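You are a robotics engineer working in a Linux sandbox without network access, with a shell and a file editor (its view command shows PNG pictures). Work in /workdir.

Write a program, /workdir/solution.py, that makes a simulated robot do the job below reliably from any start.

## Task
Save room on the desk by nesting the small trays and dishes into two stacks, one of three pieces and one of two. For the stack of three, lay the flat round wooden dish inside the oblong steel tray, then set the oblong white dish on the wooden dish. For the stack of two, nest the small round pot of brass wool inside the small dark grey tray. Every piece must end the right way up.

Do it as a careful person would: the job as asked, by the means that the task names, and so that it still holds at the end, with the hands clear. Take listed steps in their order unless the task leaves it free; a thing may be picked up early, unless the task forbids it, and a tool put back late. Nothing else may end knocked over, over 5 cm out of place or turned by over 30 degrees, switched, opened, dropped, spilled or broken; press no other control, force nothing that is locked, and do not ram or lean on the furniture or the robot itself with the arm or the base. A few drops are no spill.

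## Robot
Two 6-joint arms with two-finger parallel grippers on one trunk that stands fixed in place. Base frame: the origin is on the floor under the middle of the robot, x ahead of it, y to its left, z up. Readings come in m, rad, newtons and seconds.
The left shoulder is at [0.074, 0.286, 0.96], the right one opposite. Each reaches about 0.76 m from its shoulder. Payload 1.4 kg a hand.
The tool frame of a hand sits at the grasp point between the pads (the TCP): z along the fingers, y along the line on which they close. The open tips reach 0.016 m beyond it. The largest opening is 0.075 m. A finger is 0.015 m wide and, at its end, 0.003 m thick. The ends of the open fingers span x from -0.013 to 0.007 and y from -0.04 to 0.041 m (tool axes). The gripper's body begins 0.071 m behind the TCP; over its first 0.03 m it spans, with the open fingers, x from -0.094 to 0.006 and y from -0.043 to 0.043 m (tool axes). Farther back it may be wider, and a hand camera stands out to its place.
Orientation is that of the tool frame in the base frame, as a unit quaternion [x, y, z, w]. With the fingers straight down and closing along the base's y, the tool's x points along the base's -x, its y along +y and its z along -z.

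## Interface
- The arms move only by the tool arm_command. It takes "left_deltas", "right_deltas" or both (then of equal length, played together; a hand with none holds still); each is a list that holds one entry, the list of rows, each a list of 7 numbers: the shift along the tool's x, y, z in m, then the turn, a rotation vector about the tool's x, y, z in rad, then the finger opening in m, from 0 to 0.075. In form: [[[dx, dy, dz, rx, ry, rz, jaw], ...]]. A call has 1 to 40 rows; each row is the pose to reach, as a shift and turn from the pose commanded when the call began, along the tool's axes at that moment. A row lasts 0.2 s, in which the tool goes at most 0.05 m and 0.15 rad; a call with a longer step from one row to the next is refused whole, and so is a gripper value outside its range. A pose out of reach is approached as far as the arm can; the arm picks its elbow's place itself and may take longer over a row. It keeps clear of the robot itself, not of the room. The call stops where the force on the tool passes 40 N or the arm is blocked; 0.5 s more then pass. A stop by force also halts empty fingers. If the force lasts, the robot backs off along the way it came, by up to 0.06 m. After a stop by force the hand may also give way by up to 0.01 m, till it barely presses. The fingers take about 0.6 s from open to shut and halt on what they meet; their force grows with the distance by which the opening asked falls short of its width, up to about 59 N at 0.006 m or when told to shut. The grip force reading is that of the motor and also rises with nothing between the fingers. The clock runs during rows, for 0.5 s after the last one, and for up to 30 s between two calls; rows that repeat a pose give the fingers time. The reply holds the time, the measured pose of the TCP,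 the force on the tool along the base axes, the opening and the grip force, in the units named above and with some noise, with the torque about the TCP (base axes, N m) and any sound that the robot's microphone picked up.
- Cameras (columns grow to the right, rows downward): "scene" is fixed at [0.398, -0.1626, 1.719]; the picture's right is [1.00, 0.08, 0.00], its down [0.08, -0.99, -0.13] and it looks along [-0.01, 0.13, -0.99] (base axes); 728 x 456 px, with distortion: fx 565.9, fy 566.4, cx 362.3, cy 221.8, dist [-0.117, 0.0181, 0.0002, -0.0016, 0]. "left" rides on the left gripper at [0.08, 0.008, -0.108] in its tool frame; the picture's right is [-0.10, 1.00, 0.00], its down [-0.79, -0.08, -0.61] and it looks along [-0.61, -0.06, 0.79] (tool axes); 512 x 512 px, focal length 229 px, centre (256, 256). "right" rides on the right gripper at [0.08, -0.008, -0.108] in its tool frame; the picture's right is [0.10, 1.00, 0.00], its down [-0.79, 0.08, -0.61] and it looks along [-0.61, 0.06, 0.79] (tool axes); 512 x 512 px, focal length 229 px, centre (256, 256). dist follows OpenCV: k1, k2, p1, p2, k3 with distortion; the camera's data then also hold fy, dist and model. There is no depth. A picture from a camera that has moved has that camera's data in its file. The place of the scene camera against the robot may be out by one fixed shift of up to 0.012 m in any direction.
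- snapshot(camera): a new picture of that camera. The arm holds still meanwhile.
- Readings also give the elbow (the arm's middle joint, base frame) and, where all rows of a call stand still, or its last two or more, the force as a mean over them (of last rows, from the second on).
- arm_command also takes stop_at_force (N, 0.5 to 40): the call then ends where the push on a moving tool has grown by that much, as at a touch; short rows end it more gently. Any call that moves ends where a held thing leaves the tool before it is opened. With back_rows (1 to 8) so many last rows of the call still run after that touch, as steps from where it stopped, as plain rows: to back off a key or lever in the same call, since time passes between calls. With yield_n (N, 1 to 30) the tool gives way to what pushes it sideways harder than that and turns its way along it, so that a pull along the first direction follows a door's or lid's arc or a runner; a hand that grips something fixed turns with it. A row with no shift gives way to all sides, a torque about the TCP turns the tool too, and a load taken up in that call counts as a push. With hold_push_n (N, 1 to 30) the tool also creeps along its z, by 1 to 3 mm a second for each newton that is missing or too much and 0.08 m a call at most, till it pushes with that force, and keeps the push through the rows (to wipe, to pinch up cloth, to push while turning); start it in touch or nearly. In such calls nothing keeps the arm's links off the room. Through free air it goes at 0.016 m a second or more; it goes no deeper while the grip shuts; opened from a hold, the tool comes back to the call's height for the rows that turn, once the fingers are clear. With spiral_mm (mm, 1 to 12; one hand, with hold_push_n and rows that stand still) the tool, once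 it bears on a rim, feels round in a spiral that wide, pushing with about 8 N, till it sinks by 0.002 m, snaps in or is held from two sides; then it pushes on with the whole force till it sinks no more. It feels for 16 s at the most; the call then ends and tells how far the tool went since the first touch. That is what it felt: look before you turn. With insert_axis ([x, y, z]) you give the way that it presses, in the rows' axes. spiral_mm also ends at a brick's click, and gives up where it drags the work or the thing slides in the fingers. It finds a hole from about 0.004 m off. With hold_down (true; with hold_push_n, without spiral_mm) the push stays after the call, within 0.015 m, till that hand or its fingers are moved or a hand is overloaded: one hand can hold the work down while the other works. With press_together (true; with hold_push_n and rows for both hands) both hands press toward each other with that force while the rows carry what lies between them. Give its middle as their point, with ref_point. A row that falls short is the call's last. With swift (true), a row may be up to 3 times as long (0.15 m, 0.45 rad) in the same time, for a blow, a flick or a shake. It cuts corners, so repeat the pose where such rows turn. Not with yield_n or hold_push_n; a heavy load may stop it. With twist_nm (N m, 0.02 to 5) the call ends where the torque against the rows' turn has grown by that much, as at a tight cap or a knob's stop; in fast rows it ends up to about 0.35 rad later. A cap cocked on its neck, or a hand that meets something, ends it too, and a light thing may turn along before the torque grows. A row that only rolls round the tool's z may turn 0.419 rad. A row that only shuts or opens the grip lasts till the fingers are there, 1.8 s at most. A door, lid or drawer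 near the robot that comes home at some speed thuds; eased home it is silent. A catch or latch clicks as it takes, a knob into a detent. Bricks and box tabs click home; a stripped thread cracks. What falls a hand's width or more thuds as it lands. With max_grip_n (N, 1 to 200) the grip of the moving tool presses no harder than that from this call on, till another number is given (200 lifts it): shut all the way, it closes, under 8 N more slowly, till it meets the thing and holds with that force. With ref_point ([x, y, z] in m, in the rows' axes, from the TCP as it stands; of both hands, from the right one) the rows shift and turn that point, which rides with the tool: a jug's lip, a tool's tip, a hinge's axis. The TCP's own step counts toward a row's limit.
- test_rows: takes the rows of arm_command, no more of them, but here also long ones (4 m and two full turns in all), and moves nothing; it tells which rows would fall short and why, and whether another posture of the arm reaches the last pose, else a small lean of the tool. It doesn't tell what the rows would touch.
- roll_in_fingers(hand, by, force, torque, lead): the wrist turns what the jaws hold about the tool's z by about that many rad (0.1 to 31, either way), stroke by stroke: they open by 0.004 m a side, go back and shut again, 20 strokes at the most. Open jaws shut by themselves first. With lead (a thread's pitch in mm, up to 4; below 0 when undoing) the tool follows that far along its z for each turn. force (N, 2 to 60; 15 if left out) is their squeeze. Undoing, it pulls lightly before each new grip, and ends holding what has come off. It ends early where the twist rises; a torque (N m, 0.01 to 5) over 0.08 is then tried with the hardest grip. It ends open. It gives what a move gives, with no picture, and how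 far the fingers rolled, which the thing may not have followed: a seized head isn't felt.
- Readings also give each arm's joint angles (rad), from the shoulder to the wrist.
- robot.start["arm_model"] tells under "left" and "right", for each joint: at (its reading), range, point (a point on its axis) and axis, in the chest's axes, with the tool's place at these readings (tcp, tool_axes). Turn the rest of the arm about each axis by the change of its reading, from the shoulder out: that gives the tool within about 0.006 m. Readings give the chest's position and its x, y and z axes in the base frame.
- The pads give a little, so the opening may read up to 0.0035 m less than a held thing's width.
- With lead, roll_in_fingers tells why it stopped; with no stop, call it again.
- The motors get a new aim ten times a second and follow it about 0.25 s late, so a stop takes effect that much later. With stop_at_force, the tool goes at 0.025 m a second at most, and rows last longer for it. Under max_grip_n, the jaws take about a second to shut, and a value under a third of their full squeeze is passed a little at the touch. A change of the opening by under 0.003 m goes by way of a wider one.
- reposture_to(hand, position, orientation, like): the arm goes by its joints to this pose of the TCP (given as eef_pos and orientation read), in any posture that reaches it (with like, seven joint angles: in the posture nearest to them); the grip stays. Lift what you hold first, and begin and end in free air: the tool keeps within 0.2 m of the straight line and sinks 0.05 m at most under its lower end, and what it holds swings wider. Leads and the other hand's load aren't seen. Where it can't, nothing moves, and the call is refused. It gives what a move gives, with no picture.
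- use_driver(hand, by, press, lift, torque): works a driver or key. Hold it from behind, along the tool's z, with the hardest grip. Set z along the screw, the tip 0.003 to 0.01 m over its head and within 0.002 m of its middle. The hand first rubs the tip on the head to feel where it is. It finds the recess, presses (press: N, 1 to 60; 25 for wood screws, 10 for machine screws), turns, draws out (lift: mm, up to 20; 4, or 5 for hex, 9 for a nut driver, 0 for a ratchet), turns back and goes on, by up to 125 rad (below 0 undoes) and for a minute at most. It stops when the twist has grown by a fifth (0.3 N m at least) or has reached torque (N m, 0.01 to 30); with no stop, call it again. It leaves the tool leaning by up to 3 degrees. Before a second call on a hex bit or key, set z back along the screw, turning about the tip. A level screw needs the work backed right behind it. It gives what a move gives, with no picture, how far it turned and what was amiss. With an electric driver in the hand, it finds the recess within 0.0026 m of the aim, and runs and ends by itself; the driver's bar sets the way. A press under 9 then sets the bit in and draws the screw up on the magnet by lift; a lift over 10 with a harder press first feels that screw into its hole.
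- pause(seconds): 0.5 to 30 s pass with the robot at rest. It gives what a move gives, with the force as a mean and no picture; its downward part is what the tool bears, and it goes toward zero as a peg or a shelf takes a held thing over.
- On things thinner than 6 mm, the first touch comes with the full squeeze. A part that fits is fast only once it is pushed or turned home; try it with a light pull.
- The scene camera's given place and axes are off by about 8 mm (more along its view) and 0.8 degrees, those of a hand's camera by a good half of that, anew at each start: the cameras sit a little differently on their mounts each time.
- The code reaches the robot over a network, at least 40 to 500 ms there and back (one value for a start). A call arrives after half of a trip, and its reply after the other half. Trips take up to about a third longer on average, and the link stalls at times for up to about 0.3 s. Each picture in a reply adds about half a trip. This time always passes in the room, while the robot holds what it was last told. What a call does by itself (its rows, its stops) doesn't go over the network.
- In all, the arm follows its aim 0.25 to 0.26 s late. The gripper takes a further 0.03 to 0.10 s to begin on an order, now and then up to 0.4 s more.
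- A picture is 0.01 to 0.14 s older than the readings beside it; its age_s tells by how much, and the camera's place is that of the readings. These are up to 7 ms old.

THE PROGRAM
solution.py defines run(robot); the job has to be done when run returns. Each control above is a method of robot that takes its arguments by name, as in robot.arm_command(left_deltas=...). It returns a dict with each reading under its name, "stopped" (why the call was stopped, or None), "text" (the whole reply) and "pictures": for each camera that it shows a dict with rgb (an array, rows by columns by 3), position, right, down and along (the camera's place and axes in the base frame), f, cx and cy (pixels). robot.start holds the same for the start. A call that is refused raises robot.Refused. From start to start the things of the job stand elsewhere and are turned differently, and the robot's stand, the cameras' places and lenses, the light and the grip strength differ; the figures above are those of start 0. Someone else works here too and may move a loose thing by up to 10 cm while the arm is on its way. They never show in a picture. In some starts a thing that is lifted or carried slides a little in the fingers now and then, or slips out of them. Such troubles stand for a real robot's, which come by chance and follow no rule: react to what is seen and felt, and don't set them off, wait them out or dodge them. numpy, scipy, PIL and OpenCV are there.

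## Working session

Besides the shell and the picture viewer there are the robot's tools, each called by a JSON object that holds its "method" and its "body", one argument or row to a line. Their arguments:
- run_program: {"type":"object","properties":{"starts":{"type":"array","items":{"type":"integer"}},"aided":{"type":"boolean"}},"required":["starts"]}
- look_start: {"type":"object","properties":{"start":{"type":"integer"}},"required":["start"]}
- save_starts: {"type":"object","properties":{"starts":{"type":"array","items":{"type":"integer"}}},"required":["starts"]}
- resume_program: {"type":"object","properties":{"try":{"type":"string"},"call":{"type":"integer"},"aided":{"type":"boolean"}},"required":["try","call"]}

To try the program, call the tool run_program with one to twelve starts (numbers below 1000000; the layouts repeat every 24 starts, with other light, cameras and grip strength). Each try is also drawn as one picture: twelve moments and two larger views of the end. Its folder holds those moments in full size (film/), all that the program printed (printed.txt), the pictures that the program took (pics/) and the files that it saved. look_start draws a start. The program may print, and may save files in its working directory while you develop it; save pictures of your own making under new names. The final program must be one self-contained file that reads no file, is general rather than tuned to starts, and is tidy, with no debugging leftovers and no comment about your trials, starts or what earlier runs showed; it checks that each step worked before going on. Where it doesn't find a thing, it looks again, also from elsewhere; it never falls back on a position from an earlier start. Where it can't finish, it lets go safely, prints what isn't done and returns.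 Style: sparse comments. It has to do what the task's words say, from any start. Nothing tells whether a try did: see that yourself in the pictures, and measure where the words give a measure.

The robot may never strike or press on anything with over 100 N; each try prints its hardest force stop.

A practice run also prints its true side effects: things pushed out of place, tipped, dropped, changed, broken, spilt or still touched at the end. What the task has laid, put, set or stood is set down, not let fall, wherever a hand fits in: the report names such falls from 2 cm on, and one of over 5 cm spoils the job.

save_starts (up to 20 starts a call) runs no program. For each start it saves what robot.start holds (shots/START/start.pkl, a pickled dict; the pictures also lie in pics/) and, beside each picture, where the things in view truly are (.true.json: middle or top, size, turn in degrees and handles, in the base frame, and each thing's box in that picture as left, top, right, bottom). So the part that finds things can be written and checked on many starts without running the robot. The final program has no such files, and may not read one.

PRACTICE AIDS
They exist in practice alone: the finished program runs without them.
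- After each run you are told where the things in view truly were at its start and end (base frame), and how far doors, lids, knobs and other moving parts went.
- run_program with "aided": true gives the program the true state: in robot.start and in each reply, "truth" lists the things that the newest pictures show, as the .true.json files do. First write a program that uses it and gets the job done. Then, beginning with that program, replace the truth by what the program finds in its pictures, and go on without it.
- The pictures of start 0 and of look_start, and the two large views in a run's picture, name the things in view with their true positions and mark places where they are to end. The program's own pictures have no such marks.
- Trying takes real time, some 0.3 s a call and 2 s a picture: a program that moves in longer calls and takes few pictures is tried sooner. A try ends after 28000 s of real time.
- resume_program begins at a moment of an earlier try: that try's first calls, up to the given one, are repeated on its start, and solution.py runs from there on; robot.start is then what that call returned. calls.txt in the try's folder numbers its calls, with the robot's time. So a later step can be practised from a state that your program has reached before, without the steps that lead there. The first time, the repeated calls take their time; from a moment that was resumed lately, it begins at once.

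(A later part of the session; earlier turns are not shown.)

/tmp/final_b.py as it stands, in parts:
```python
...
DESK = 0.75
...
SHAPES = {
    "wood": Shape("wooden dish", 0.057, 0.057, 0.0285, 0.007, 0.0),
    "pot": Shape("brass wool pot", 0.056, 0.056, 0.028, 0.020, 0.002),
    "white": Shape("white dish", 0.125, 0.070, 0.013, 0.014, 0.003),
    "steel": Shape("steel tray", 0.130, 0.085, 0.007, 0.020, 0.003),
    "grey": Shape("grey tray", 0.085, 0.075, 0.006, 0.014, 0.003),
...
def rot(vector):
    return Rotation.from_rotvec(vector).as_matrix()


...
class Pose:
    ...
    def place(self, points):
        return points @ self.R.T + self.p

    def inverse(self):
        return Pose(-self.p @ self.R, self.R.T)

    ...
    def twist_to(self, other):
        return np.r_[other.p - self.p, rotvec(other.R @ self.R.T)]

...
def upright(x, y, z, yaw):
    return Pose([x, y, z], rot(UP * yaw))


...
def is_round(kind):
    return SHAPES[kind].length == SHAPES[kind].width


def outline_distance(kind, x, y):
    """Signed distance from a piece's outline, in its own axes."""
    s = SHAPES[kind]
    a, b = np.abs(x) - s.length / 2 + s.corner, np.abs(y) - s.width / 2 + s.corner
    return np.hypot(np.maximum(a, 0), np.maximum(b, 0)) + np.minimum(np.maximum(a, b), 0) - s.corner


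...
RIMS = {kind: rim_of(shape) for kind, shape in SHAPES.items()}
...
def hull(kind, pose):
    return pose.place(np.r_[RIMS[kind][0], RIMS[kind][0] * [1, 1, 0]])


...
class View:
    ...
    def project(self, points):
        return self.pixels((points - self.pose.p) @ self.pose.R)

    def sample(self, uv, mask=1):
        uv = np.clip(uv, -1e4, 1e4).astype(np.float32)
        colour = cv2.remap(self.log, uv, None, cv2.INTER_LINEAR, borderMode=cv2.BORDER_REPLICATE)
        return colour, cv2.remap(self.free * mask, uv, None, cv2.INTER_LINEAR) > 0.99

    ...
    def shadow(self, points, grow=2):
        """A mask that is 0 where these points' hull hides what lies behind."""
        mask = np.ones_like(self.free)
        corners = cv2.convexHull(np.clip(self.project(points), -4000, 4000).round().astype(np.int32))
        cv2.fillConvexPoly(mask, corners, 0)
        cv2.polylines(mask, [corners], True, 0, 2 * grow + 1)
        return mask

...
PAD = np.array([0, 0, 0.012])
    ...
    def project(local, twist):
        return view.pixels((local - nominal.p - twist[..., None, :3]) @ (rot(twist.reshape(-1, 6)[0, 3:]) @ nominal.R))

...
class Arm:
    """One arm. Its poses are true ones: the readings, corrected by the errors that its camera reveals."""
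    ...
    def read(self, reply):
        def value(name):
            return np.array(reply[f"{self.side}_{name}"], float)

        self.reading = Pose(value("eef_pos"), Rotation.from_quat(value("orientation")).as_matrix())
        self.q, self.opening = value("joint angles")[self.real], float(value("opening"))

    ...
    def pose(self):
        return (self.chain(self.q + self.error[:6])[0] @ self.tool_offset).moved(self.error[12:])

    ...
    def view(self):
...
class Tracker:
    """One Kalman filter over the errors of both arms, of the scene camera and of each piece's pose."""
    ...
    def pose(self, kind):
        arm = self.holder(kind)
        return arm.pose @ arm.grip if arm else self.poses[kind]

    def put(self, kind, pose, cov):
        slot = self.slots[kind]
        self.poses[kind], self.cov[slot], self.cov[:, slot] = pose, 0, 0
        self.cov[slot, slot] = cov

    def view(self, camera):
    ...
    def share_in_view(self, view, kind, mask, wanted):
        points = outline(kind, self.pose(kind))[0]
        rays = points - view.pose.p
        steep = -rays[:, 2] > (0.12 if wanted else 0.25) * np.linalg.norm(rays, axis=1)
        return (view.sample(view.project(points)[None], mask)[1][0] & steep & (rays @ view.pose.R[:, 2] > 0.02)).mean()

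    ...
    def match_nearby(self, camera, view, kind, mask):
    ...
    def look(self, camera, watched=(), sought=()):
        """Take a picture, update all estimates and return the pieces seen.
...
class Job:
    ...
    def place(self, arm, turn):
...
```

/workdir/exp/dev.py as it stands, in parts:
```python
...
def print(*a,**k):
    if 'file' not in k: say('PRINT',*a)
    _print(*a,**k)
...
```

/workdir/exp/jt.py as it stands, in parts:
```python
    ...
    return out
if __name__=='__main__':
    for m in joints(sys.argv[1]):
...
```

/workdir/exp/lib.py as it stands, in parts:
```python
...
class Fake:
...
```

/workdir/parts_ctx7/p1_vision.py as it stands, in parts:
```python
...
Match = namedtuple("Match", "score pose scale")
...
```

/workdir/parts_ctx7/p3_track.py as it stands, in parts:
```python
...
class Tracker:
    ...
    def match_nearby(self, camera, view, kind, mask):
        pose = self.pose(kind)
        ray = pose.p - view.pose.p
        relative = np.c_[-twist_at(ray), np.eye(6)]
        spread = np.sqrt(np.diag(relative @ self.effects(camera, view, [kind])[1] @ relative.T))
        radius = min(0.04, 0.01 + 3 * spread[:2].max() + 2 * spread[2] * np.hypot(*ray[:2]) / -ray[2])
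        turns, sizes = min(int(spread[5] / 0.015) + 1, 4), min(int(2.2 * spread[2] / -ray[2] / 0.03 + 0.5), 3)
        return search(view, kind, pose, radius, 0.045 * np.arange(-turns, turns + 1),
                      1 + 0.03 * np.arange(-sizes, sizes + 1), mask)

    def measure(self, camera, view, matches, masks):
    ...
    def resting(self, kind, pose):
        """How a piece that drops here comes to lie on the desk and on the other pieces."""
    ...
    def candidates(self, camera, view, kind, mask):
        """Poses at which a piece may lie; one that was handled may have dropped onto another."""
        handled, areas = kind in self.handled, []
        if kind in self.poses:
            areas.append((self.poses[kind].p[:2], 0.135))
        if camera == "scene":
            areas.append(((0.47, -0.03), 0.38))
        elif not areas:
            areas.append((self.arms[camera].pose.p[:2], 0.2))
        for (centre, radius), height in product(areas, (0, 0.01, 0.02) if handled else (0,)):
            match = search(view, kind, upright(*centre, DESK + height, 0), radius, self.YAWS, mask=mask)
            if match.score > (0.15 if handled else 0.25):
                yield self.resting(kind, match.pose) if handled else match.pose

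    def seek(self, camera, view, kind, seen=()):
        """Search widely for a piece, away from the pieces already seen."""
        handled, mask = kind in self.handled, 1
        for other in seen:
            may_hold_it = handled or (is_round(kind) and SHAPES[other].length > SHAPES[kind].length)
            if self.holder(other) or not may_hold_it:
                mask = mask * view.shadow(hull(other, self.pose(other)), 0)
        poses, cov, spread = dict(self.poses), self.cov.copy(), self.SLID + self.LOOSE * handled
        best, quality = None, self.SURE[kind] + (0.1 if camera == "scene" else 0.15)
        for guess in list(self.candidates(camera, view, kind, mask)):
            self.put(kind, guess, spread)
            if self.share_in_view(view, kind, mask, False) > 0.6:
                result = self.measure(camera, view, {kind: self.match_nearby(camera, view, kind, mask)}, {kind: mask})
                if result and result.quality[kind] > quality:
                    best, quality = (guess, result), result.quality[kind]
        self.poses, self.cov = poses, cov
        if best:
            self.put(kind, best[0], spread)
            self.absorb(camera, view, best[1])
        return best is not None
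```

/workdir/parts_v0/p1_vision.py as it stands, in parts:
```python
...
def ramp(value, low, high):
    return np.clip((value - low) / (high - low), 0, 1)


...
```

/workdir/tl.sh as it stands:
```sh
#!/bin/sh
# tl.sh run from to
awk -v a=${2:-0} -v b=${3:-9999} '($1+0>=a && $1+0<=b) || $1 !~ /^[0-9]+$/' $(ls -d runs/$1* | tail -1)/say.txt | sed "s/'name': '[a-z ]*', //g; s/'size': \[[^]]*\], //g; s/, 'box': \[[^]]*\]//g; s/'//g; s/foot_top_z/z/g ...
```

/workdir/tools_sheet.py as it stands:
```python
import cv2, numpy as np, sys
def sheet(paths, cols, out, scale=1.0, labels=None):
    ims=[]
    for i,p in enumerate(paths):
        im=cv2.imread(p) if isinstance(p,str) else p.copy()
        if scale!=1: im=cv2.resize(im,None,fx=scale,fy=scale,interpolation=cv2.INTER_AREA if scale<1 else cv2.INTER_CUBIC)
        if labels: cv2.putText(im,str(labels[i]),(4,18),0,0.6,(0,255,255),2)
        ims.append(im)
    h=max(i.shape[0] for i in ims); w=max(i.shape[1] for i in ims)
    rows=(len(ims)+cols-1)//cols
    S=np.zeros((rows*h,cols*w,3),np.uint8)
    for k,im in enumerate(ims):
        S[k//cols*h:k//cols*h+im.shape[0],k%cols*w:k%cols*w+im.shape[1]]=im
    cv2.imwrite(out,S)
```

View /workdir/viz/a.jpg

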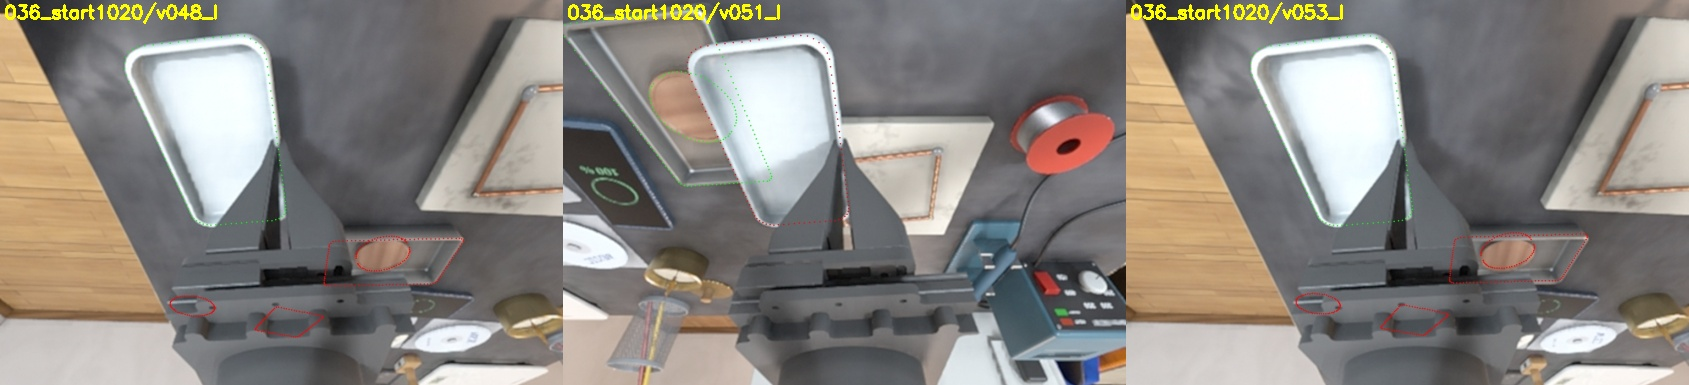

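```bash
cd /workdir && python - <<'EOF'
import cv2,numpy as np
from tools_sheet import sheet
a=cv2.imread('runs/036_start1023/v003_s.jpg')[100:620,560:1260]; b=cv2.imread('runs/036_start1017/v004_s.jpg')[100:620,560:1260]
c=cv2.resize(cv2.imread('runs/036_start1017/v009_r.jpg')[150:910],(700,520)); d=cv2.resize(cv2.imread('runs/036_start1017/v012_r.jpg')[150:910],(700,520))
sheet([a,b,c,d],2,'viz/a.jpg',0.9,['1023','1017','1017 r9','1017 r12'])
EOF
cat parts/p1_vision.py | sed -n 1,135p
```

```text
def grid(half, step):
    return np.meshgrid(*[np.arange(-int(half / step), int(half / step) + 1) * step] * 2)


class View:
    """A picture with its camera."""

    def __init__(self, picture):
        self.log = np.log(picture["rgb"].astype(np.float32) + 15)
        axes = np.array([picture["right"], picture["down"], picture["along"]], float).T
        self.pose = Pose(picture["position"], nearest_rotation(axes))
        self.f = np.array([picture["f"], picture.get("fy", picture["f"])])
        self.c = np.array([picture["cx"], picture["cy"]])
        self.dist = picture.get("dist")
        self.free = np.ones(self.log.shape[:2], np.float32)
        self.desk = None

    def pixels(self, local):
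        xy = local[..., :2] / np.maximum(local[..., 2:], 1e-3)
        if self.dist is not None:
            k1, k2, p1, p2, k3 = self.dist
            x, y = xy[..., :1], xy[..., 1:]
            r2 = np.minimum(x * x + y * y, 3.0)
            xy = xy * (1 + k1 * r2 + k2 * r2 ** 2 + k3 * r2 ** 3) + np.concatenate(
                [2 * p1 * x * y + p2 * (r2 + 2 * x * x), p1 * (r2 + 2 * y * y) + 2 * p2 * x * y], -1)
        return xy * self.f + self.c - 0.5

    def project(self, points):
        return self.pixels((points - self.pose.p) @ self.pose.R)

    def sample(self, uv, mask=1):
        uv = np.clip(uv, -1e4, 1e4).astype(np.float32)
        colour = cv2.remap(self.log, uv, None, cv2.INTER_LINEAR, borderMode=cv2.BORDER_REPLICATE)
        return colour, cv2.remap(self.free * mask, uv, None, cv2.INTER_LINEAR) > 0.99

    def top_down(self, plane, half, step, mask=1):
        x, y = grid(half, step)
        points = plane.place(np.dstack([x, y, 0 * x]))
        return (points, *self.sample(self.project(points), mask))

    def shadow(self, points, grow=2):
        """A mask that is 0 where these points' hull hides what lies behind."""
        mask = np.ones_like(self.free)
        corners = cv2.convexHull(np.clip(self.project(points), -4000, 4000).round().astype(np.int32))
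        cv2.fillConvexPoly(mask, corners, 0)
        cv2.polylines(mask, [corners], True, 0, 2 * grow + 1)
        return mask

    def find_desk_colour(self):
        _, colour, seen = self.top_down(upright(0.5, 0.05, DESK, 0), 0.3, 0.004)
        colour = colour[seen]
        dull = colour[np.ptp(colour, axis=1) < 0.25]
        self.desk = np.median(dull if len(dull) > 50 else self.log.reshape(-1, 3), axis=0)


def contrast(kind, colour):
    """The channel in which a piece's outline stands out."""
    return colour @ np.array([2.3, -1.7, -0.4] if kind == "wood" else [0.33, 0.34, 0.33], np.float32)


def brassy(colour):
    r, g, b = np.moveaxis(colour, -1, 0)
    return ramp(g - b, 0.2, 0.45) * ramp((g - b) - (r - g), 0.05, 0.2)


def looks_like(kind, colour):
    """How well a colour, taken against the desk's, suits the inside of a piece."""
    r, g, b = np.moveaxis(colour, -1, 0)
    light = (r + g + b) / 3
    if kind == "wood":
        return ramp(r - g, 0.12, 0.24) * ramp(r - g, 0.65, 0.5) * ramp((r - g) - (g - b), -0.06, 0.04)
    if kind == "pot":
        return brassy(colour) * ramp(light, 1.0, 0.7)
    if kind == "white":
        return ramp(light, 0.45, 0.7) * ramp(r - b, 0.2, 0.1)
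    if kind == "grey":
        return ramp(light, -0.6, -0.35) * ramp(light, 0.7, 0.45) * ramp(r - b, 0.4, 0.25)
    return ramp(light, -0.45, -0.2) * ramp(g - b, 0.4, 0.25)


Match = namedtuple("Match", "score pose scale")


def search(view, kind, around, radius, yaws, scales=(1.0,), mask=1, step=0.0015):
    """The best match of a piece that is shifted and turned within the plane of a pose."""
    s = SHAPES[kind]
    size = np.hypot(s.length, s.width) / 2 * max(scales) + 0.005
    points, colour, seen = view.top_down(around @ upright(0, 0, s.height, 0), radius + size, step, mask)
    gy, gx = np.gradient(cv2.GaussianBlur(contrast(kind, colour), (0, 0), 0.0008 / step))
    valid = cv2.erode(seen.astype(np.uint8), np.ones((3, 3), np.uint8))
    thin = kind in ("grey", "steel", "pot")
    norm = 1 / (np.hypot(gx, gy) + (12 if thin else 30) * step)
    edges = -(np.gradient(gx * norm * valid, axis=1) + np.gradient(gy * norm * valid, axis=0)).astype(np.float32)
    inside = looks_like(kind, cv2.GaussianBlur(colour, (0, 0), 0.002 / step) - view.desk)
    inside = np.where(seen, inside, 0.7).astype(np.float32)
    near = np.hypot(*grid(radius + size, step)) <= radius
    x, y = grid(size, step)
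    best = Match(-1.0, None, 1.0)
    for scale in scales:
        for yaw in [0.0] if is_round(kind) else yaws:
            c, sn = np.cos(yaw) / scale, np.sin(yaw) / scale
            d = outline_distance(kind, c * x + sn * y, c * y - sn * x) * scale
            band = ramp(d, step / 2, -step / 2) - thin * ramp(d + s.wall, step / 2, -step / 2)
            band /= np.hypot(*np.gradient(band)).sum()
            core, ring = d < -0.009, (d > 0.002) & (d < 0.005)
            colouring = core / core.sum() - 0.5 * ring / ring.sum() * (not thin)
            score = np.maximum(cv2.filter2D(edges, -1, band), 0) * cv2.filter2D(inside, -1, colouring) * near
            i = np.unravel_index(np.argmax(score), score.shape)
            if score[i] > best.score:
                best = Match(score[i], Pose(points[i], around.R) @ upright(0, 0, -s.height, yaw), scale)
    return best


def find_edges(view, kind, pose, reach, mask):
    """For each outline point in view: the point, where its edge is seen, the direction across it, its strength."""
    points, normals = outline(kind, pose, view.pose.p)
    uv = view.project(points)
    along = view.project(points + 1e-3 * np.cross(pose.R[:, 2], normals)) - uv
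    along /= np.linalg.norm(along, axis=1, keepdims=True) + 1e-9
    across = np.c_[along[:, 1], -along[:, 0]]
    scale = ((uv - view.project(points - normals * 1e-3)) * across).sum(1) * 1e3
    across *= np.where(scale < 0, -1, 1)[:, None]
    shifts = np.arange(-reach - 0.5, reach + 0.51, 0.5)
    seen = np.ones(len(uv), bool)

    def strip(offset):
        line = uv[:, None] + across[:, None] * (shifts + np.reshape(offset, (-1, 1)))[..., None]
        colour, free = view.sample(np.hstack([line + side * along[:, None] for side in (-1.5, 0, 1.5)]), mask)
        seen[:] &= free.all(1)
        return colour.reshape(len(uv), 3, -1, 3).mean(1) - view.desk

    def step(offset):
        rise = contrast(kind, strip(offset - 1) - strip(offset + 1))
```

View /workdir/viz/a.jpg

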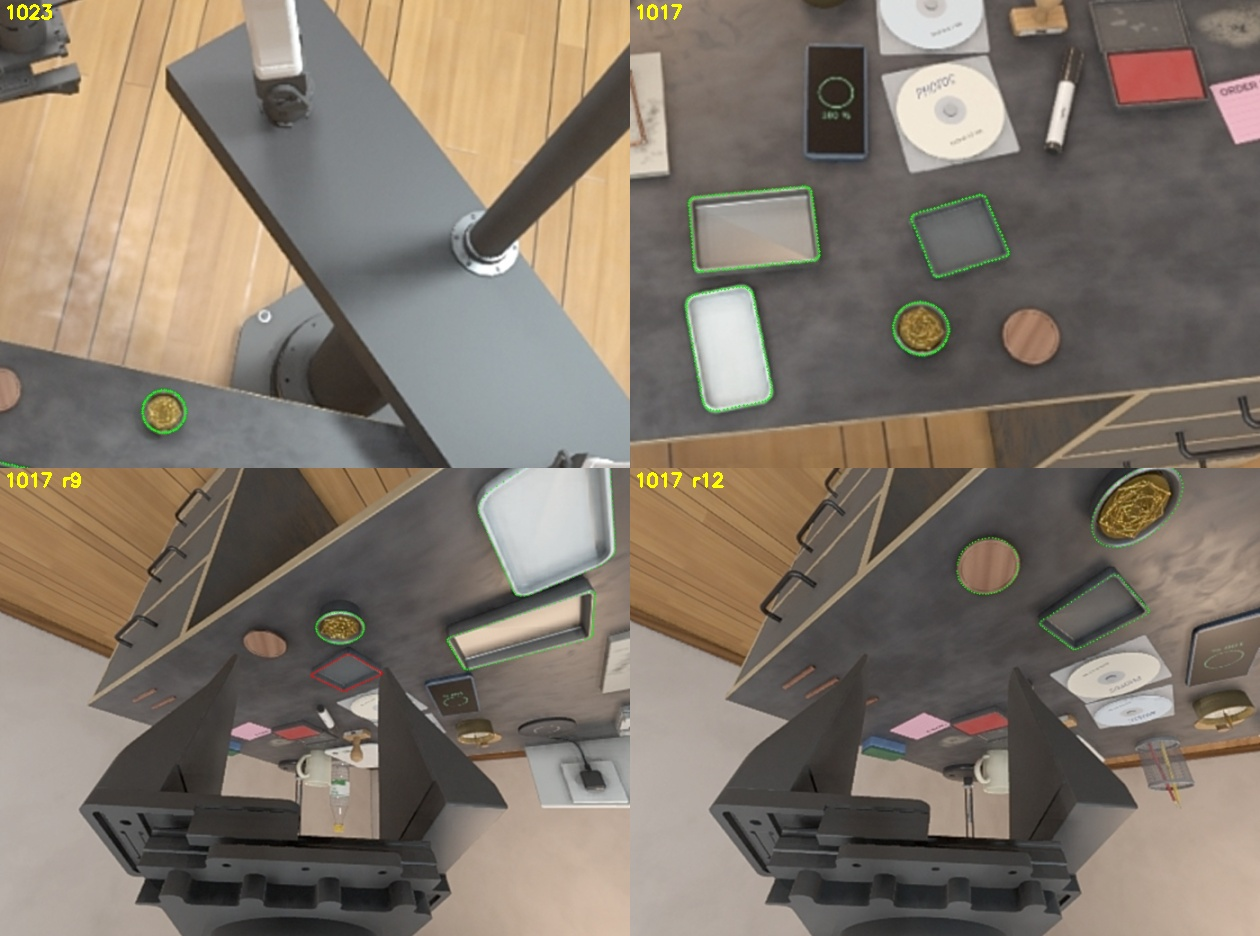

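```bash
cd /workdir && cat exp/lib.py exp/held.py; sed -n 135,210p parts/p1_vision.py
```

```text
import sys,json,pickle,glob,time,os; sys.path.insert(0,'.')
from tools_sheet import sheet
for f in sorted(glob.glob('parts/p*.py')): exec(compile(open(f).read(),f,'exec'))
np.set_printoptions(precision=3,suppress=True,linewidth=200)
NAMES={'wood':'small wooden dish','steel':'steel rod tray','white':'weighing dish','pot':'brass wool tip cleaner','grey':'small grey tray'}
def truth_of(things):
    T={t['name']:t for t in things}
    return {k:np.array([*T[n]['centre'][:2],np.radians(T[n]['yaw'])]) for k,n in NAMES.items() if n in T}
class Fake:
    Refused=KeyboardInterrupt
    def __init__(s,start): s.start=start
# single-step replays of looks with a held piece: held.py parts_dir out pattern...
import sys
src=open('exp/lib.py').read().replace("parts/p*",sys.argv[1]+"/p*"); exec(src)
Q={}
_abs=Tracker.absorb
def absorb(s,c,v,r): Q.update(r.quality); _abs(s,c,v,r)
Tracker.absorb=absorb
out={}
for d in sorted(sum((glob.glob('runs/'+p+'*') for p in sys.argv[3:]),[])):
    D=pickle.load(open(d+'/rec.pkl','rb')); rb=Fake(D['start']); arms={s:Arm(rb,s) for s in('left','right')}; tr=Tracker(rb,arms)
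    for L in D['looks']:
        c=L['camera']
        if c=='scene' or not L['arms'][c]['held']: continue
        tr.cov=L['cov'].copy(); tr.scene_error=L['scene'].copy(); tr.poses={k:Pose(*p) for k,p in L['poses'].items()}; tr.handled=L['handled']
        for s,a in arms.items():
            x=L['arms'][s]; a.travel=x['travel']; a.error=x['error'].copy(); a.finger_edges=[0]*9
            a.q,a.opening,a.reading,a.mount,a.held=x['q'],x['opening'],Pose(*x['reading']),Pose(*x['mount']),x['held']
            if a.held: a.grip=Pose(*x['grip'])
        r=D['calls'][L['n']-1][2]; rb.snapshot=lambda camera: r; Q.clear(); a=arms[c]; g=a.grip.p.copy(); t=time.time()
        seen=tr.look(c,L['watched'],L['sought'])
        out[d[5:],L['n']]=(a.held,dict(Q),(a.grip.p-g)*1e3,time.time()-t)
pickle.dump(out,open(sys.argv[2],'wb'))
        rise = contrast(kind, strip(offset - 1) - strip(offset + 1))
        return rise / (np.abs(rise) + 0.25)

    if SHAPES[kind].wall:
        width = np.abs(scale) * SHAPES[kind].wall
        spare = np.maximum(0, 0.8 - width) / 2
        share = 0.7 if kind == "white" else 0.5
        response = share * step(spare) - (1 - share) * step(-width - spare)
        if kind == "pot":
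            response *= (1 - brassy(strip(1.0))) * (1 - brassy(strip(-width / 2)))
    else:
        response = step(COLOUR_BLEED)
    rows = np.arange(len(uv))
    i = 1 + np.argmax((response * np.exp(-0.3 * (shifts / reach) ** 2))[:, 1:-1], axis=1)
    low, peak, high = response[rows, i - 1], response[rows, i], response[rows, i + 1]
    shift = shifts[i] + 0.5 * np.clip((high - low) / np.maximum(2 * (2 * peak - low - high), 1e-6), -1, 1)
    strength = np.where(peak >= np.maximum(low, high), ramp(peak, 0.04, 0.25), 0)
    return points[seen], (uv + across * shift[:, None])[seen], across[seen], strength[seen]


Fit = namedtuple("Fit", "twist information evidence quality")


def best_fit(fits):
    return max(fits, key=lambda result: sum(result.quality.values()))


def fit(view, poses, prior, matches, masks):
    """Fit twists of the camera and of each piece to the picture, starting about their coarse matches.

    The picture's cost of twists z is z.information.z - 2 evidence.z; quality is the share of each
    piece's visible outline that lies on an edge.
    """
    start, stiffness = view.pose, np.linalg.inv(prior)
    guesses = {kind: view.project(m.pose.place(RIMS[kind][0] * [m.scale, m.scale, 1])) for kind, m in matches.items()}

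    def refine(twist, reach):
        view.pose = start.moved(twist[:6])
        terms, quality = [], {}
        for i, kind in enumerate(poses, 1):
            pose = poses[kind].moved(twist[6 * i:6 * i + 6])
            if reach:
                points, target, across, strength = find_edges(view, kind, pose, reach, masks[kind])
            else:
                points, target = np.repeat(outline(kind, pose)[0], 2, axis=0), np.repeat(guesses[kind], 2, axis=0)
                across, strength = np.tile(np.eye(2), (len(points) // 2, 1)), np.full(len(points), 0.6 / len(points))
            uv = view.project(points)
            slope = np.stack([((view.project(points + 1e-5 * e) - uv) * across).sum(1) for e in np.eye(3)], 1) * 1e5
            rows = np.zeros((len(points), len(prior)))
            rows[:, :6] = -np.c_[slope, np.cross(points - view.pose.p, slope)]
            rows[:, 6 * i:6 * i + 6] = np.c_[slope, np.cross(points - pose.p, slope)]
            miss = ((target - uv) * across).sum(1)
            terms.append((rows, miss + rows @ twist, strength))
            quality[kind] = (strength * (np.abs(miss) < 1.2)).sum() / max(len(points), 0.25 * len(RIMS[kind][0]))
        view.pose = start
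        rows, seen, strength = map(np.concatenate, zip(*terms))
        for _ in range(4):
            weight = strength / (1 + ((seen - rows @ twist) / (0.35 * reach or 1e3)) ** 2) ** 2 / EDGE_NOISE ** 2
            information, evidence = rows.T @ (rows * weight[:, None]), rows.T @ (weight * seen)
            twist = np.linalg.solve(information + stiffness, evidence)
        return Fit(twist, information, evidence, quality)

    def converge(twist, reaches):
        for reach in reaches:
            result = refine(twist, reach)
            twist = result.twist
        return result

    coarse = converge(np.zeros(len(prior)), (0, 0, 0))
    scatter = np.linalg.cholesky(np.linalg.inv(coarse.information + stiffness))
    draws = np.random.default_rng(0).normal(size=(8, len(prior)))
    results = [converge(twist, (5, 4, 3, 2.5, 2, 2)) for twist in (coarse.twist, 0 * coarse.twist)]
    for draw in draws:
        if max(min(result.quality.values()) for result in results) < 0.75:
            results.append(converge(coarse.twist + scatter @ draw, (8, 6, 4, 3, 2.5, 2, 2)))
    return best_fit(results)
```

```bash
cd /workdir && cat > exp/one.py <<'EOF'
# one.py run:n ... replays single looks verbosely
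exec(open('exp/lib.py').read())
_s,_bf=search,best_fit
def search(view,kind,around,radius,*a,**k):
    m=_s(view,kind,around,radius,*a,**k)
    if kind in WANT:
        c=view.sample(view.project(m.pose.place(RIMS[kind][0]*[.5,.5,1]))[None])[0][0].mean(0)-view.desk
        print('   search',kind,'r%.2f'%radius,'score %.2f'%m.score,m.pose.p[:2],'colour',c)
    return m
_m=Tracker.measure
def measure(s,c,v,matches,masks):
    global best_fit
    depth=[0]
    def bf(f):
        depth[0]+=1; r=_bf(f); depth[0]-=1
        if not depth[0] and set(r.quality)&set(WANT): print('   fit',{k:round(q,2) for k,q in r.quality.items()})
        return r
    best_fit=bf
    return _m(s,c,v,matches,masks)
Tracker.measure=measure
for arg in sys.argv[1:]:
    d,n,w=arg.split(':'); WANT=w.split(','); d=glob.glob('runs/'+d+'*')[0]
    D=pickle.load(open(d+'/rec.pkl','rb')); rb=Fake(D['start']); arms={s:Arm(rb,s) for s in('left','right')}; tr=Tracker(rb,arms)
    L=[l for l in D['looks'] if l['n']==int(n)][0]; c=L['camera']
    tr.cov=L['cov'].copy(); tr.scene_error=L['scene'].copy(); tr.poses={k:Pose(*p) for k,p in L['poses'].items()}; tr.handled=L['handled']
    for s,a in arms.items():
        x=L['arms'][s]; a.travel=x['travel']; a.error=x['error'].copy(); a.finger_edges=[0]*9
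        a.q,a.opening,a.reading,a.mount,a.held=x['q'],x['opening'],Pose(*x['reading']),Pose(*x['mount']),x['held']
        if a.held: a.grip=Pose(*x['grip'])
    r=D['calls'][L['n']-1][2]; rb.snapshot=lambda camera: r
    print(arg,c); print('  seen',tr.look(c,L['watched'],L['sought']))
EOF
python exp/one.py 036_start1017:4:wood 036_start1017:9:wood 036_start1023:3:steel 036_start1020:51:white; grep -h "look s" runs/036_start1017/say.txt | cut -c1-120; grep -c MISSING runs/02[56]*/say.txt runs/036*/say.txt | grep -v ":0" | tr '\n' ' '; python -c "
import cv2
a=cv2.imread('runs/036_start1023/v003_s.jpg'); cv2.imwrite('viz/a.jpg',a[450:912,200:1100])"
```

```text
036_start1017:4:wood scene
   search wood r0.38 score 0.68 [ 0.614 -0.189] colour [0.589 0.295 0.064]
   search wood r0.04 score 0.68 [ 0.614 -0.189] colour [0.589 0.295 0.064]
   fit {'wood': np.float32(0.5)}
  seen ['pot', 'white', 'steel', 'grey']
036_start1017:9:wood right
   search wood r0.20 score 0.11 [ 0.579 -0.191] colour [ 0.272  0.012 -0.185]
  seen ['pot', 'white', 'steel']
036_start1023:3:steel scene
   search steel r0.38 score 0.42 [0.513 0.043] colour [0.595 0.59  0.552]
   search steel r0.04 score 0.43 [0.513 0.043] colour [0.596 0.59  0.553]
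   fit {'steel': np.float32(0.64)}
  seen ['pot', 'white', 'grey']
036_start1020:51:white left
   search white r0.02 score 0.33 [0.443 0.174] colour [0.618 0.668 0.658]
   fit {'white': np.float32(0.53), 'steel': np.float32(0.9), 'wood': np.float32(0.66)}
  seen ['steel', 'wood']
  3 look s pot q1.00 z-0.0 l0.0|white q0.99 z-0.0 l0.0|steel q0.98 z0.0 l0.0|grey q0.99 z0.0 l0.0
  4 look s wood MISSING|pot|white|steel|grey
 48 look s wood q0.73 z5.2 l1.0|pot q1.00 z-0.1 l0.1|white q0.98 z0.0 l0.0|steel q0.98 z0.0 l0.0|grey q0.98 z0.1 l0.0
 49 look s wood q0.78 z5.7 l1.4|pot|white|steel|grey
 83 look s pot q1.00 z-0.1 l0.1|white q0.95 z14.5 l5.7|steel MISSING|grey q0.99 z0.1 l0.0
113 look s pot q1.00 z4.6 l1.1|white q0.94 z14.1 l5.7|steel MISSING|grey q0.97 z0.1 l0.1
runs/025_start40/say.txt:4 runs/025_start41/say.txt:4 runs/025_start42/say.txt:4 runs/025_start43/say.txt:5 runs/025_start44/say.txt:4 runs/025_start45/say.txt:4 runs/025_start46/say.txt:2 runs/025_start47/say.txt:3 runs/025_start48/say.txt:2 runs/025_start49/say.txt:4 runs/025_start51/say.txt:5 runs/025_start58/say.txt:2 runs/026_start50/say.txt:2 runs/026_start52/say.txt:3 runs/026_start53/say.txt:4 runs/026_start54/say.txt:2 runs/026_start55/say.txt:6 runs/026_start56/say.txt:2 runs/026_start57/say.txt:5 runs/026_start59/say.txt:3 runs/026_start60/say.txt:4 runs/026_start61/say.txt:5 runs/026_start62/say.txt:5 runs/026_start63/say.txt:5 runs/036_start1012/say.txt:5 runs/036_start1013/say.txt:3 runs/036_start1014/say.txt:2 runs/036_start1015/say.txt:5 runs/036_start1016/say.txt:4 runs/036_start1017/say.txt:7 runs/036_start1018/say.txt:2 runs/036_start1019/say.txt:2 runs/036_start1020/say.txt:5 runs/036_start1021/say.txt:5 runs/036_start1022/say.txt:3 runs/036_start1023/say.txt:5 
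```

View /workdir/viz/a.jpg

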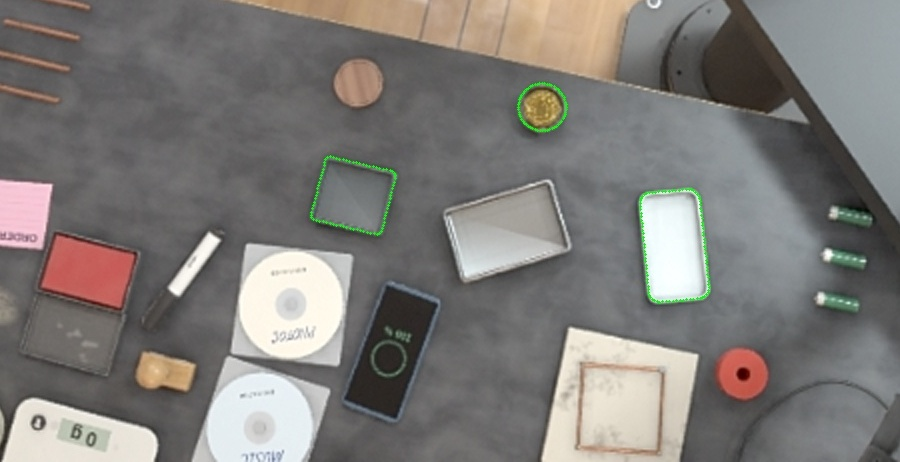

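```bash
cd /workdir && nproc && cat > exp/false.py <<'EOF'
exec(open('exp/lib.py').read())
from multiprocessing import Pool
cv2.setNumThreads(1)
def restore(D,L):
    rb=Fake(D['start']); arms={s:Arm(rb,s) for s in('left','right')}; tr=Tracker(rb,arms)
    tr.cov=L['cov'].copy(); tr.scene_error=L['scene'].copy(); tr.poses={k:Pose(*p) for k,p in L['poses'].items()}; tr.handled=set(L['handled'])
    for s,a in arms.items():
        x=L['arms'][s]; a.travel=x['travel']; a.error=x['error'].copy(); a.finger_edges=[0]*9
        a.q,a.opening,a.reading,a.mount,a.held=x['q'],x['opening'],Pose(*x['reading']),Pose(*x['mount']),x['held']
        if a.held: a.grip=Pose(*x['grip'])
    r=D['calls'][L['n']-1][2]; rb.snapshot=lambda camera: r
    return tr
def job(d):
    D=pickle.load(open(d+'/rec.pkl','rb')); out=[]
    known=[l for l in D['looks'] if len(l['poses'])==5][0]['poses']
    for kind in SHAPES:
        for hide in (0,1):
            tr=restore(D,D['looks'][0]); tr.SURE={k:0.0 for k in SHAPES}; v=tr.view('scene')
            mask=v.shadow(hull(kind,Pose(*known[kind])),8) if hide else 1
            m=search(v,kind,upright(.47,-.03,DESK,0),.38,tr.YAWS,mask=mask); tr.put(kind,m.pose,tr.SLID); q=0
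            if m.score>0.15 and tr.share_in_view(v,kind,mask,False)>0.6:
                r=tr.measure('scene',v,{kind:tr.match_nearby('scene',v,kind,mask)},{kind:mask}); q=r.quality[kind] if r else 0
            out.append((kind,hide,m.score,q))
    # held white, pivoted
    for L in [l for l in D['looks'] if l['camera']!='scene' and l['arms'][l['camera']]['held']=='white'][:3]:
        ref=None
        for piv in (0,0.12,-0.12,0.25,-0.25,0.45,-0.45):
            tr=restore(D,L); tr.SURE=dict(tr.SURE,white=0.0); a=tr.arms[L['camera']]; Q={}
            ab=tr.absorb; tr.absorb=lambda c,v,r:(Q.update(r.quality),ab(c,v,r))
            T=Pose(PAD,np.eye(3)); a.grip=T@Pose([0,0,0],rot([0,piv,0]))@T.inverse()@a.grip
            tr.look(L['camera'],L['watched'],[])
            ref=ref or a.grip; e=ref.twist_to(a.grip)
            out.append(('held',piv,np.degrees(np.linalg.norm(e[3:])),Q.get('white',0)))
    return out
if __name__=='__main__':
    R=sum(Pool().map(job,sorted(glob.glob('runs/026*')+glob.glob('runs/036*'))),[]); pickle.dump(R,open('/tmp/false.pkl','wb'))
    for k in SHAPES:
        t=np.array([r[2:] for r in R if r[:2]==(k,0)]); f=np.array([r[2:] for r in R if r[:2]==(k,1)])
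        print(k,'true score',np.sort(t[:,0])[:4],'q',np.sort(t[:,1])[:4],'| false',[tuple(np.round(x,2).tolist()) for x in f[np.argsort(-f[:,0])[:3]]],[tuple(np.round(x,2).tolist()) for x in f[np.argsort(-f[:,1])[:3]]])
    H=np.array([r[1:] for r in R if r[0]=='held'])
    print('unpivoted q',np.sort(H[H[:,0]==0,2])[:8])
    for p in (0.12,-0.12,0.25,-0.25,0.45,-0.45):
        h=H[H[:,0]==p]; bad=h[h[:,1]>2.5]; print(p,'wrong',len(bad),'of',len(h),'q top',np.sort(bad[:,2])[::-1][:8],'n>.45',(bad[:,2]>.45).sum(),'n>.55',(bad[:,2]>.55).sum())
EOF
OMP_NUM_THREADS=1 OPENBLAS_NUM_THREADS=1 timeout 570 python exp/false.py
```

```text
2
wood true score [0.643 0.655 0.655 0.66 ] q [0.483 0.5   0.533 0.617] | false [(0.15, 0.4), (0.15, 0.0), (0.14, 0.0)] [(0.15, 0.4), (0.14, 0.0), (0.04, 0.0)]
pot true score [0.643 0.681 0.682 0.706] q [0.95  0.98  0.983 0.983] | false [(0.14, 0.0), (0.13, 0.0), (0.13, 0.0)] [(0.08, 0.0), (0.13, 0.0), (0.09, 0.0)]
white true score [0.709 0.717 0.722 0.745] q [0.94 0.95 0.95 0.95] | false [(0.6800000071525574, 0.6600000262260437), (0.6200000047683716, 0.5899999737739563), (0.5699999928474426, 0.6100000143051147)] [(0.550000011920929, 0.8399999737739563), (0.3799999952316284, 0.699999988079071), (0.46000000834465027, 0.6700000166893005)]
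steel true score [0.428 0.501 0.516 0.518] q [0.639 0.801 0.863 0.883] | false [(0.4000000059604645, 0.5699999928474426), (0.4000000059604645, 0.5799999833106995), (0.4000000059604645, 0.5799999833106995)] [(0.3400000035762787, 0.7200000286102295), (0.3700000047683716, 0.6800000071525574), (0.38999998569488525, 0.6100000143051147)]
grey true score [0.479 0.481 0.539 0.539] q [0.853 0.893 0.901 0.941] | false [(0.5299999713897705, 0.75), (0.44999998807907104, 0.7099999785423279), (0.4399999976158142, 0.75)] [(0.3400000035762787, 0.75), (0.28999999165534973, 0.75), (0.3700000047683716, 0.75)]
unpivoted q [0.578 0.641 0.651 0.672 0.672 0.676 0.683 0.683]
0.12 wrong 20 of 72 q top [0.71  0.703 0.667 0.662 0.631 0.625 0.619 0.615] n>.45 20 n>.55 18
-0.12 wrong 17 of 72 q top [0.794 0.723 0.708 0.698 0.698 0.683 0.681 0.661] n>.45 16 n>.55 15
0.25 wrong 72 of 72 q top [0.444 0.438 0.435 0.418 0.409 0.402 0.402 0.399] n>.45 0 n>.55 0
-0.25 wrong 72 of 72 q top [0.521 0.499 0.496 0.493 0.492 0.487 0.473 0.467] n>.45 18 n>.55 0
0.45 wrong 72 of 72 q top [0.375 0.369 0.348 0.345 0.339 0.338 0.335 0.334] n>.45 0 n>.55 0
-0.45 wrong 72 of 72 q top [0.497 0.487 0.485 0.475 0.467 0.465 0.455 0.452] n>.45 8 n>.55 0
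```

```bash
cd /workdir && cat > exp/false2.py <<'EOF'
src=open('exp/false.py').read(); exec(src[:src.index('def job')])
def job(d):
    D=pickle.load(open(d+'/rec.pkl','rb')); out=[]
    if not D.get('looks'): return out
    known=[l for l in D['looks'] if len(l['poses'])==5][0]['poses']
    tr=restore(D,D['looks'][0]); v=tr.view('scene'); mask=1
    for kind in ('pot','white','steel','grey'):
        a=search(v,kind,upright(.47,-.03,DESK,0),.38,tr.YAWS,mask=mask)
        mask=mask*v.shadow(hull(kind,a.pose),0)
        b=search(v,kind,upright(.47,-.03,DESK,0),.38,tr.YAWS,mask=mask)
        out.append((kind,d[5:],a.score,b.score,b.pose.p[:2]-known['steel'][0][:2],b.pose.p[:2]))
    return out
if __name__=='__main__':
    R=sum(Pool().map(job,sorted(glob.glob('runs/02[56]*')+glob.glob('runs/036*'))),[])
    for k in ('white','steel','grey'):
        for r in sorted([r for r in R if r[0]==k],key=lambda r:r[2]-r[3])[:5]: print(k,r[1],'%.2f %.2f'%r[2:4],'from steel',r[4],'at',r[5])
EOF
OMP_NUM_THREADS=1 OPENBLAS_NUM_THREADS=1 timeout 570 python exp/false2.py
```

```text
white 025_start46 0.66 0.66 from steel [-0.224  0.061] at [0.225 0.156]
white 036_start1014 0.72 0.68 from steel [0.008 0.001] at [0.552 0.09 ]
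white 025_start48 0.58 0.49 from steel [0.01  0.001] at [0.479 0.111]
white 026_start53 0.77 0.62 from steel [ 0.005 -0.004] at [0.462 0.134]
white 025_start51 0.80 0.61 from steel [-0.006 -0.012] at [0.413 0.08 ]
steel 025_start46 0.29 0.26 from steel [0.002 0.001] at [0.452 0.096]
steel 025_start44 0.36 0.30 from steel [ 0.098 -0.116] at [ 0.595 -0.022]
steel 036_start1023 0.43 0.34 from steel [ 0.14  -0.114] at [ 0.662 -0.069]
steel 026_start63 0.52 0.37 from steel [ 0.148 -0.115] at [ 0.644 -0.061]
steel 036_start1020 0.55 0.40 from steel [ 0.075 -0.18 ] at [ 0.577 -0.057]
grey 025_start44 0.43 0.42 from steel [ 0.119 -0.095] at [ 0.615 -0.001]
grey 025_start46 0.25 0.23 from steel [-0.175 -0.033] at [0.275 0.061]
grey 026_start50 0.48 0.33 from steel [ 0.153 -0.015] at [0.615 0.066]
grey 025_start42 0.61 0.41 from steel [ 0.036 -0.485] at [ 0.558 -0.382]
grey 025_start48 0.49 0.24 from steel [ 0.166 -0.473] at [ 0.635 -0.363]
```

```bash
cd /workdir && W=150 ./tl.sh 025_start46 3 9; W=150 ./tl.sh 025_start44 3 5; python - <<'EOF'
import cv2,glob
from tools_sheet import sheet
ims=[cv2.imread(glob.glob(f'runs/{r}/v003_s.jpg')[0]) for r in ('025_start46','025_start44','025_start48','036_start1014')]
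sheet(ims,2,'viz/a.jpg',0.5,['46','44','48','1014'])
EOF
```

```text
  3 look s pot q0.90 z-0.0 l0.0|white q0.94 z-0.0 l0.0|steel q0.82 z0.0 l0.0|grey q0.87 z0.0 l0.0
  4 look s wood q0.93 z-0.0 l0.0|pot|white|steel|grey
  4 PLAN wood  right tilt 22 family 0 cost 0.92
  5   move r to (473.0,-189.1,159.6) err (0.3,4.7,-1.7) (0.3,0.2,-0.1) e1.57 F [-4.9, -3.2, 0.7] open 74.9 
  6 look r wood q0.82 z0.0 l0.0|grey
  6 PLAN wood  right tilt 22 family 0 cost 0.92
  7   move r to (487.5,-184.3,92.2) err (-1.3,0.2,1.9) (-0.1,0.2,0.2) e1.65 F [-1.5, -0.4, 2.3] open 74.9 
  8 look r wood q0.88 z0.0 l0.0|grey
  9   move r to (494.4,-182.2,53.7) err (0.1,-0.8,-0.2) (-0.0,-0.1,-0.1) e1.69 F [-0.2, 0.9, 3.0] open 70.1 
  3 look s pot q0.98 z-0.0 l0.0|white q0.97 z0.0 l0.0|steel q0.97 z0.0 l0.0|grey q0.94 z0.0 l0.0
  4 look s wood q0.77 z0.0 l0.0|pot|white|steel|grey
  4 PLAN wood  right tilt 28 family 0 cost 1.37
  5   move r to (553.2,-219.2,156.2) err (-3.9,-0.3,-1.2) (0.3,-0.2,-0.6) e1.35 F [-2.8, -0.6, -0.5] open 75.1 
```

View /workdir/viz/a.jpg

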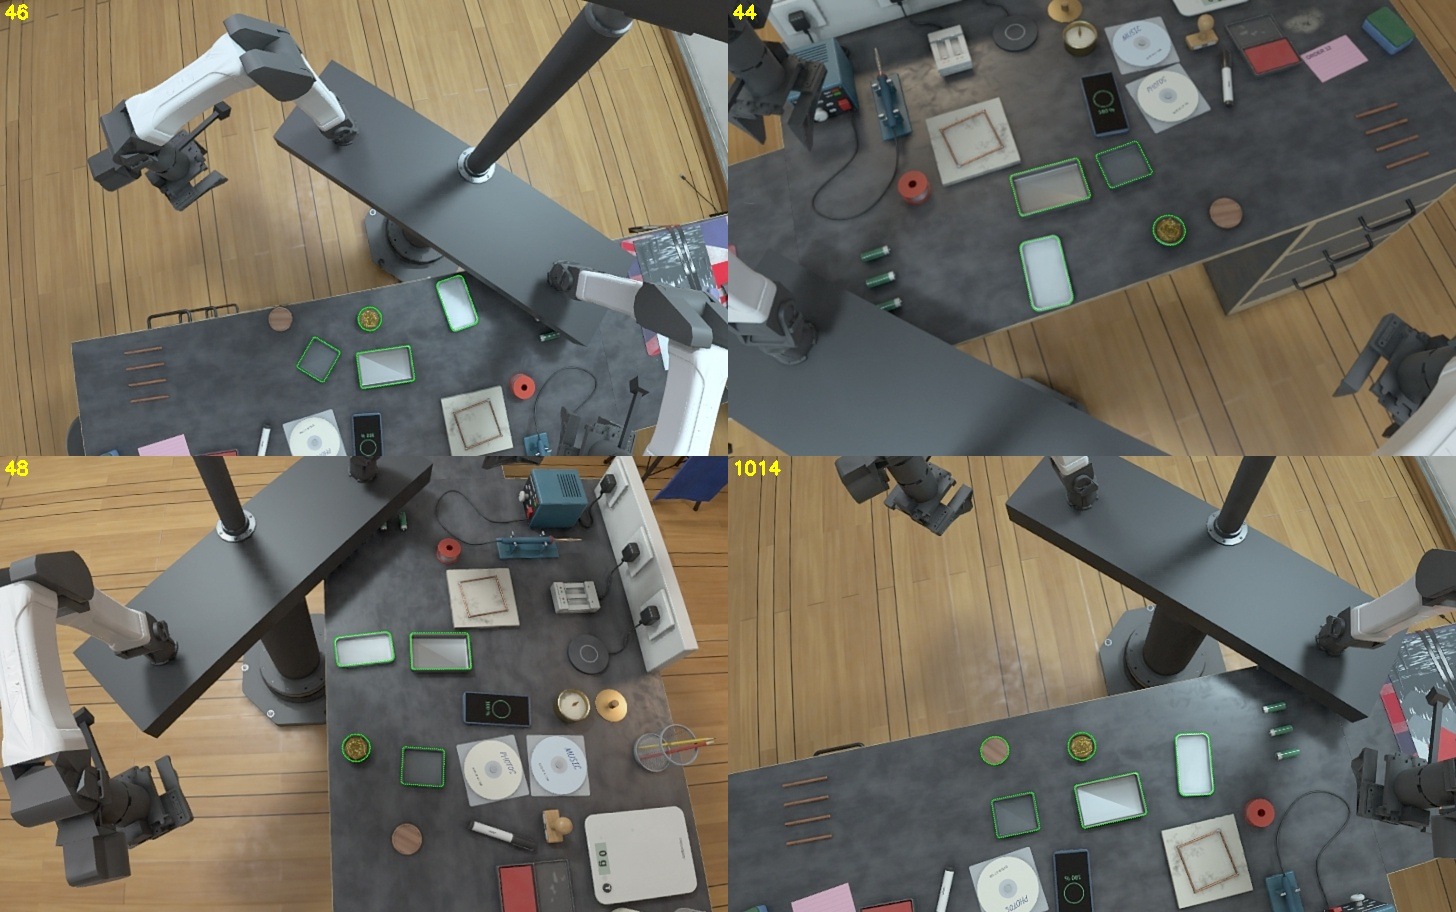

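```bash
cd /workdir && python - <<'EOF'
p=open('parts/p1_vision.py').read()
a=p.index('    best = Match(-1.0, None, 1.0)\n'); b=p.index('def find_edges')
p=p[:a]+'''    options = list(product(scales, [0.0] if is_round(kind) else yaws))
    best, chosen = np.full(seen.shape, -1.0), np.zeros(seen.shape, int)
    for option, (scale, yaw) in enumerate(options):
        c, sn = np.cos(yaw) / scale, np.sin(yaw) / scale
        d = outline_distance(kind, c * x + sn * y, c * y - sn * x) * scale
        band = ramp(d, step / 2, -step / 2) - thin * ramp(d + s.wall, step / 2, -step / 2)
        band /= np.hypot(*np.gradient(band)).sum()
        core, ring = d < -0.009, (d > 0.002) & (d < 0.005)
        colouring = core / core.sum() - 0.5 * ring / ring.sum() * (not thin)
        score = np.maximum(cv2.filter2D(edges, -1, band), 0) * cv2.filter2D(inside, -1, colouring) * near
        best, chosen = np.maximum(best, score), np.where(score > best, option, chosen)
    matches = []
    for _ in range(3):
        i = np.unravel_index(np.argmax(best), best.shape)
        scale, yaw = options[chosen[i]]
        matches.append(Match(best[i], Pose(points[i], around.R) @ upright(0, 0, -s.height, yaw), scale))
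        best[np.linalg.norm(points - points[i], axis=2) < s.width] = -1
    return matches


'''+p[b:]
p=p.replace('"""The best match of a piece that is shifted and turned within the plane of a pose."""','"""The best few places, in order, for a piece that is shifted and turned within the plane of a pose."""')
open('parts/p1_vision.py','w').write(p)
p=open('parts/p3_track.py').read()
p=p.replace("1 + 0.03 * np.arange(-sizes, sizes + 1), mask)\n","1 + 0.03 * np.arange(-sizes, sizes + 1), mask)[0]\n")
old=p[p.index("            match = search(view, kind, upright(*centre"):p.index("    def seek(")]
p=p.replace(old,'''            matches = search(view, kind, upright(*centre, DESK + height, 0), radius, self.YAWS, mask=mask)
            for match in matches:
                if match.score > max(0.15 if handled else 0.25, 0.7 * matches[0].score):
                    yield self.resting(kind, match.pose) if handled else match.pose

''')
open('parts/p3_track.py','w').write(p)
EOF
ls shots | wc -l; ls shots | tr '\n' ' '; ls -d runs/*/rec.pkl | wc -l
```

```text
40
0 1 10 11 12 13 14 15 16 17 18 19 2 20 21 22 23 24 25 26 27 28 29 3 30 31 32 33 34 35 36 37 38 39 4 5 6 7 8 9 92
```

{"method": "save_starts", "body": {
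  "starts": [2000,2001,2002,2003,2004,2005,2006,2007,2008,2009,2010,2011,2012,2013,2014,2015,2016,2017,2018,2019]
}}

```text
shots/2000: start.pkl, pics/000_scene.true.json, pics/000_right.true.json, pics/000_left.true.json
shots/2001: start.pkl, pics/000_scene.true.json, pics/000_right.true.json, pics/000_left.true.json
shots/2002: start.pkl, pics/000_scene.true.json, pics/000_right.true.json, pics/000_left.true.json
shots/2003: start.pkl, pics/000_scene.true.json, pics/000_right.true.json, pics/000_left.true.json
shots/2004: start.pkl, pics/000_scene.true.json, pics/000_right.true.json, pics/000_left.true.json
shots/2005: start.pkl, pics/000_scene.true.json, pics/000_right.true.json, pics/000_left.true.json
shots/2006: start.pkl, pics/000_scene.true.json, pics/000_right.true.json, pics/000_left.true.json
shots/2007: start.pkl, pics/000_scene.true.json, pics/000_right.true.json, pics/000_left.true.json
shots/2008: start.pkl, pics/000_scene.true.json, pics/000_right.true.json, pics/000_left.true.json
shots/2009: start.pkl, pics/000_scene.true.json, pics/000_right.true.json, pics/000_left.true.json
shots/2010: start.pkl, pics/000_scene.true.json, pics/000_right.true.json, pics/000_left.true.json
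shots/2011: start.pkl, pics/000_scene.true.json, pics/000_right.true.json, pics/000_left.true.json
shots/2012: start.pkl, pics/000_scene.true.json, pics/000_right.true.json, pics/000_left.true.json
shots/2013: start.pkl, pics/000_scene.true.json, pics/000_right.true.json, pics/000_left.true.json
shots/2014: start.pkl, pics/000_scene.true.json, pics/000_right.true.json, pics/000_left.true.json
shots/2015: start.pkl, pics/000_scene.true.json, pics/000_right.true.json, pics/000_left.true.json
shots/2016: start.pkl, pics/000_scene.true.json, pics/000_right.true.json, pics/000_left.true.json
shots/2017: start.pkl, pics/000_scene.true.json, pics/000_right.true.json, pics/000_left.true.json
shots/2018: start.pkl, pics/000_scene.true.json, pics/000_right.true.json, pics/000_left.true.json
shots/2019: start.pkl, pics/000_scene.true.json, pics/000_right.true.json, pics/000_left.true.json
```

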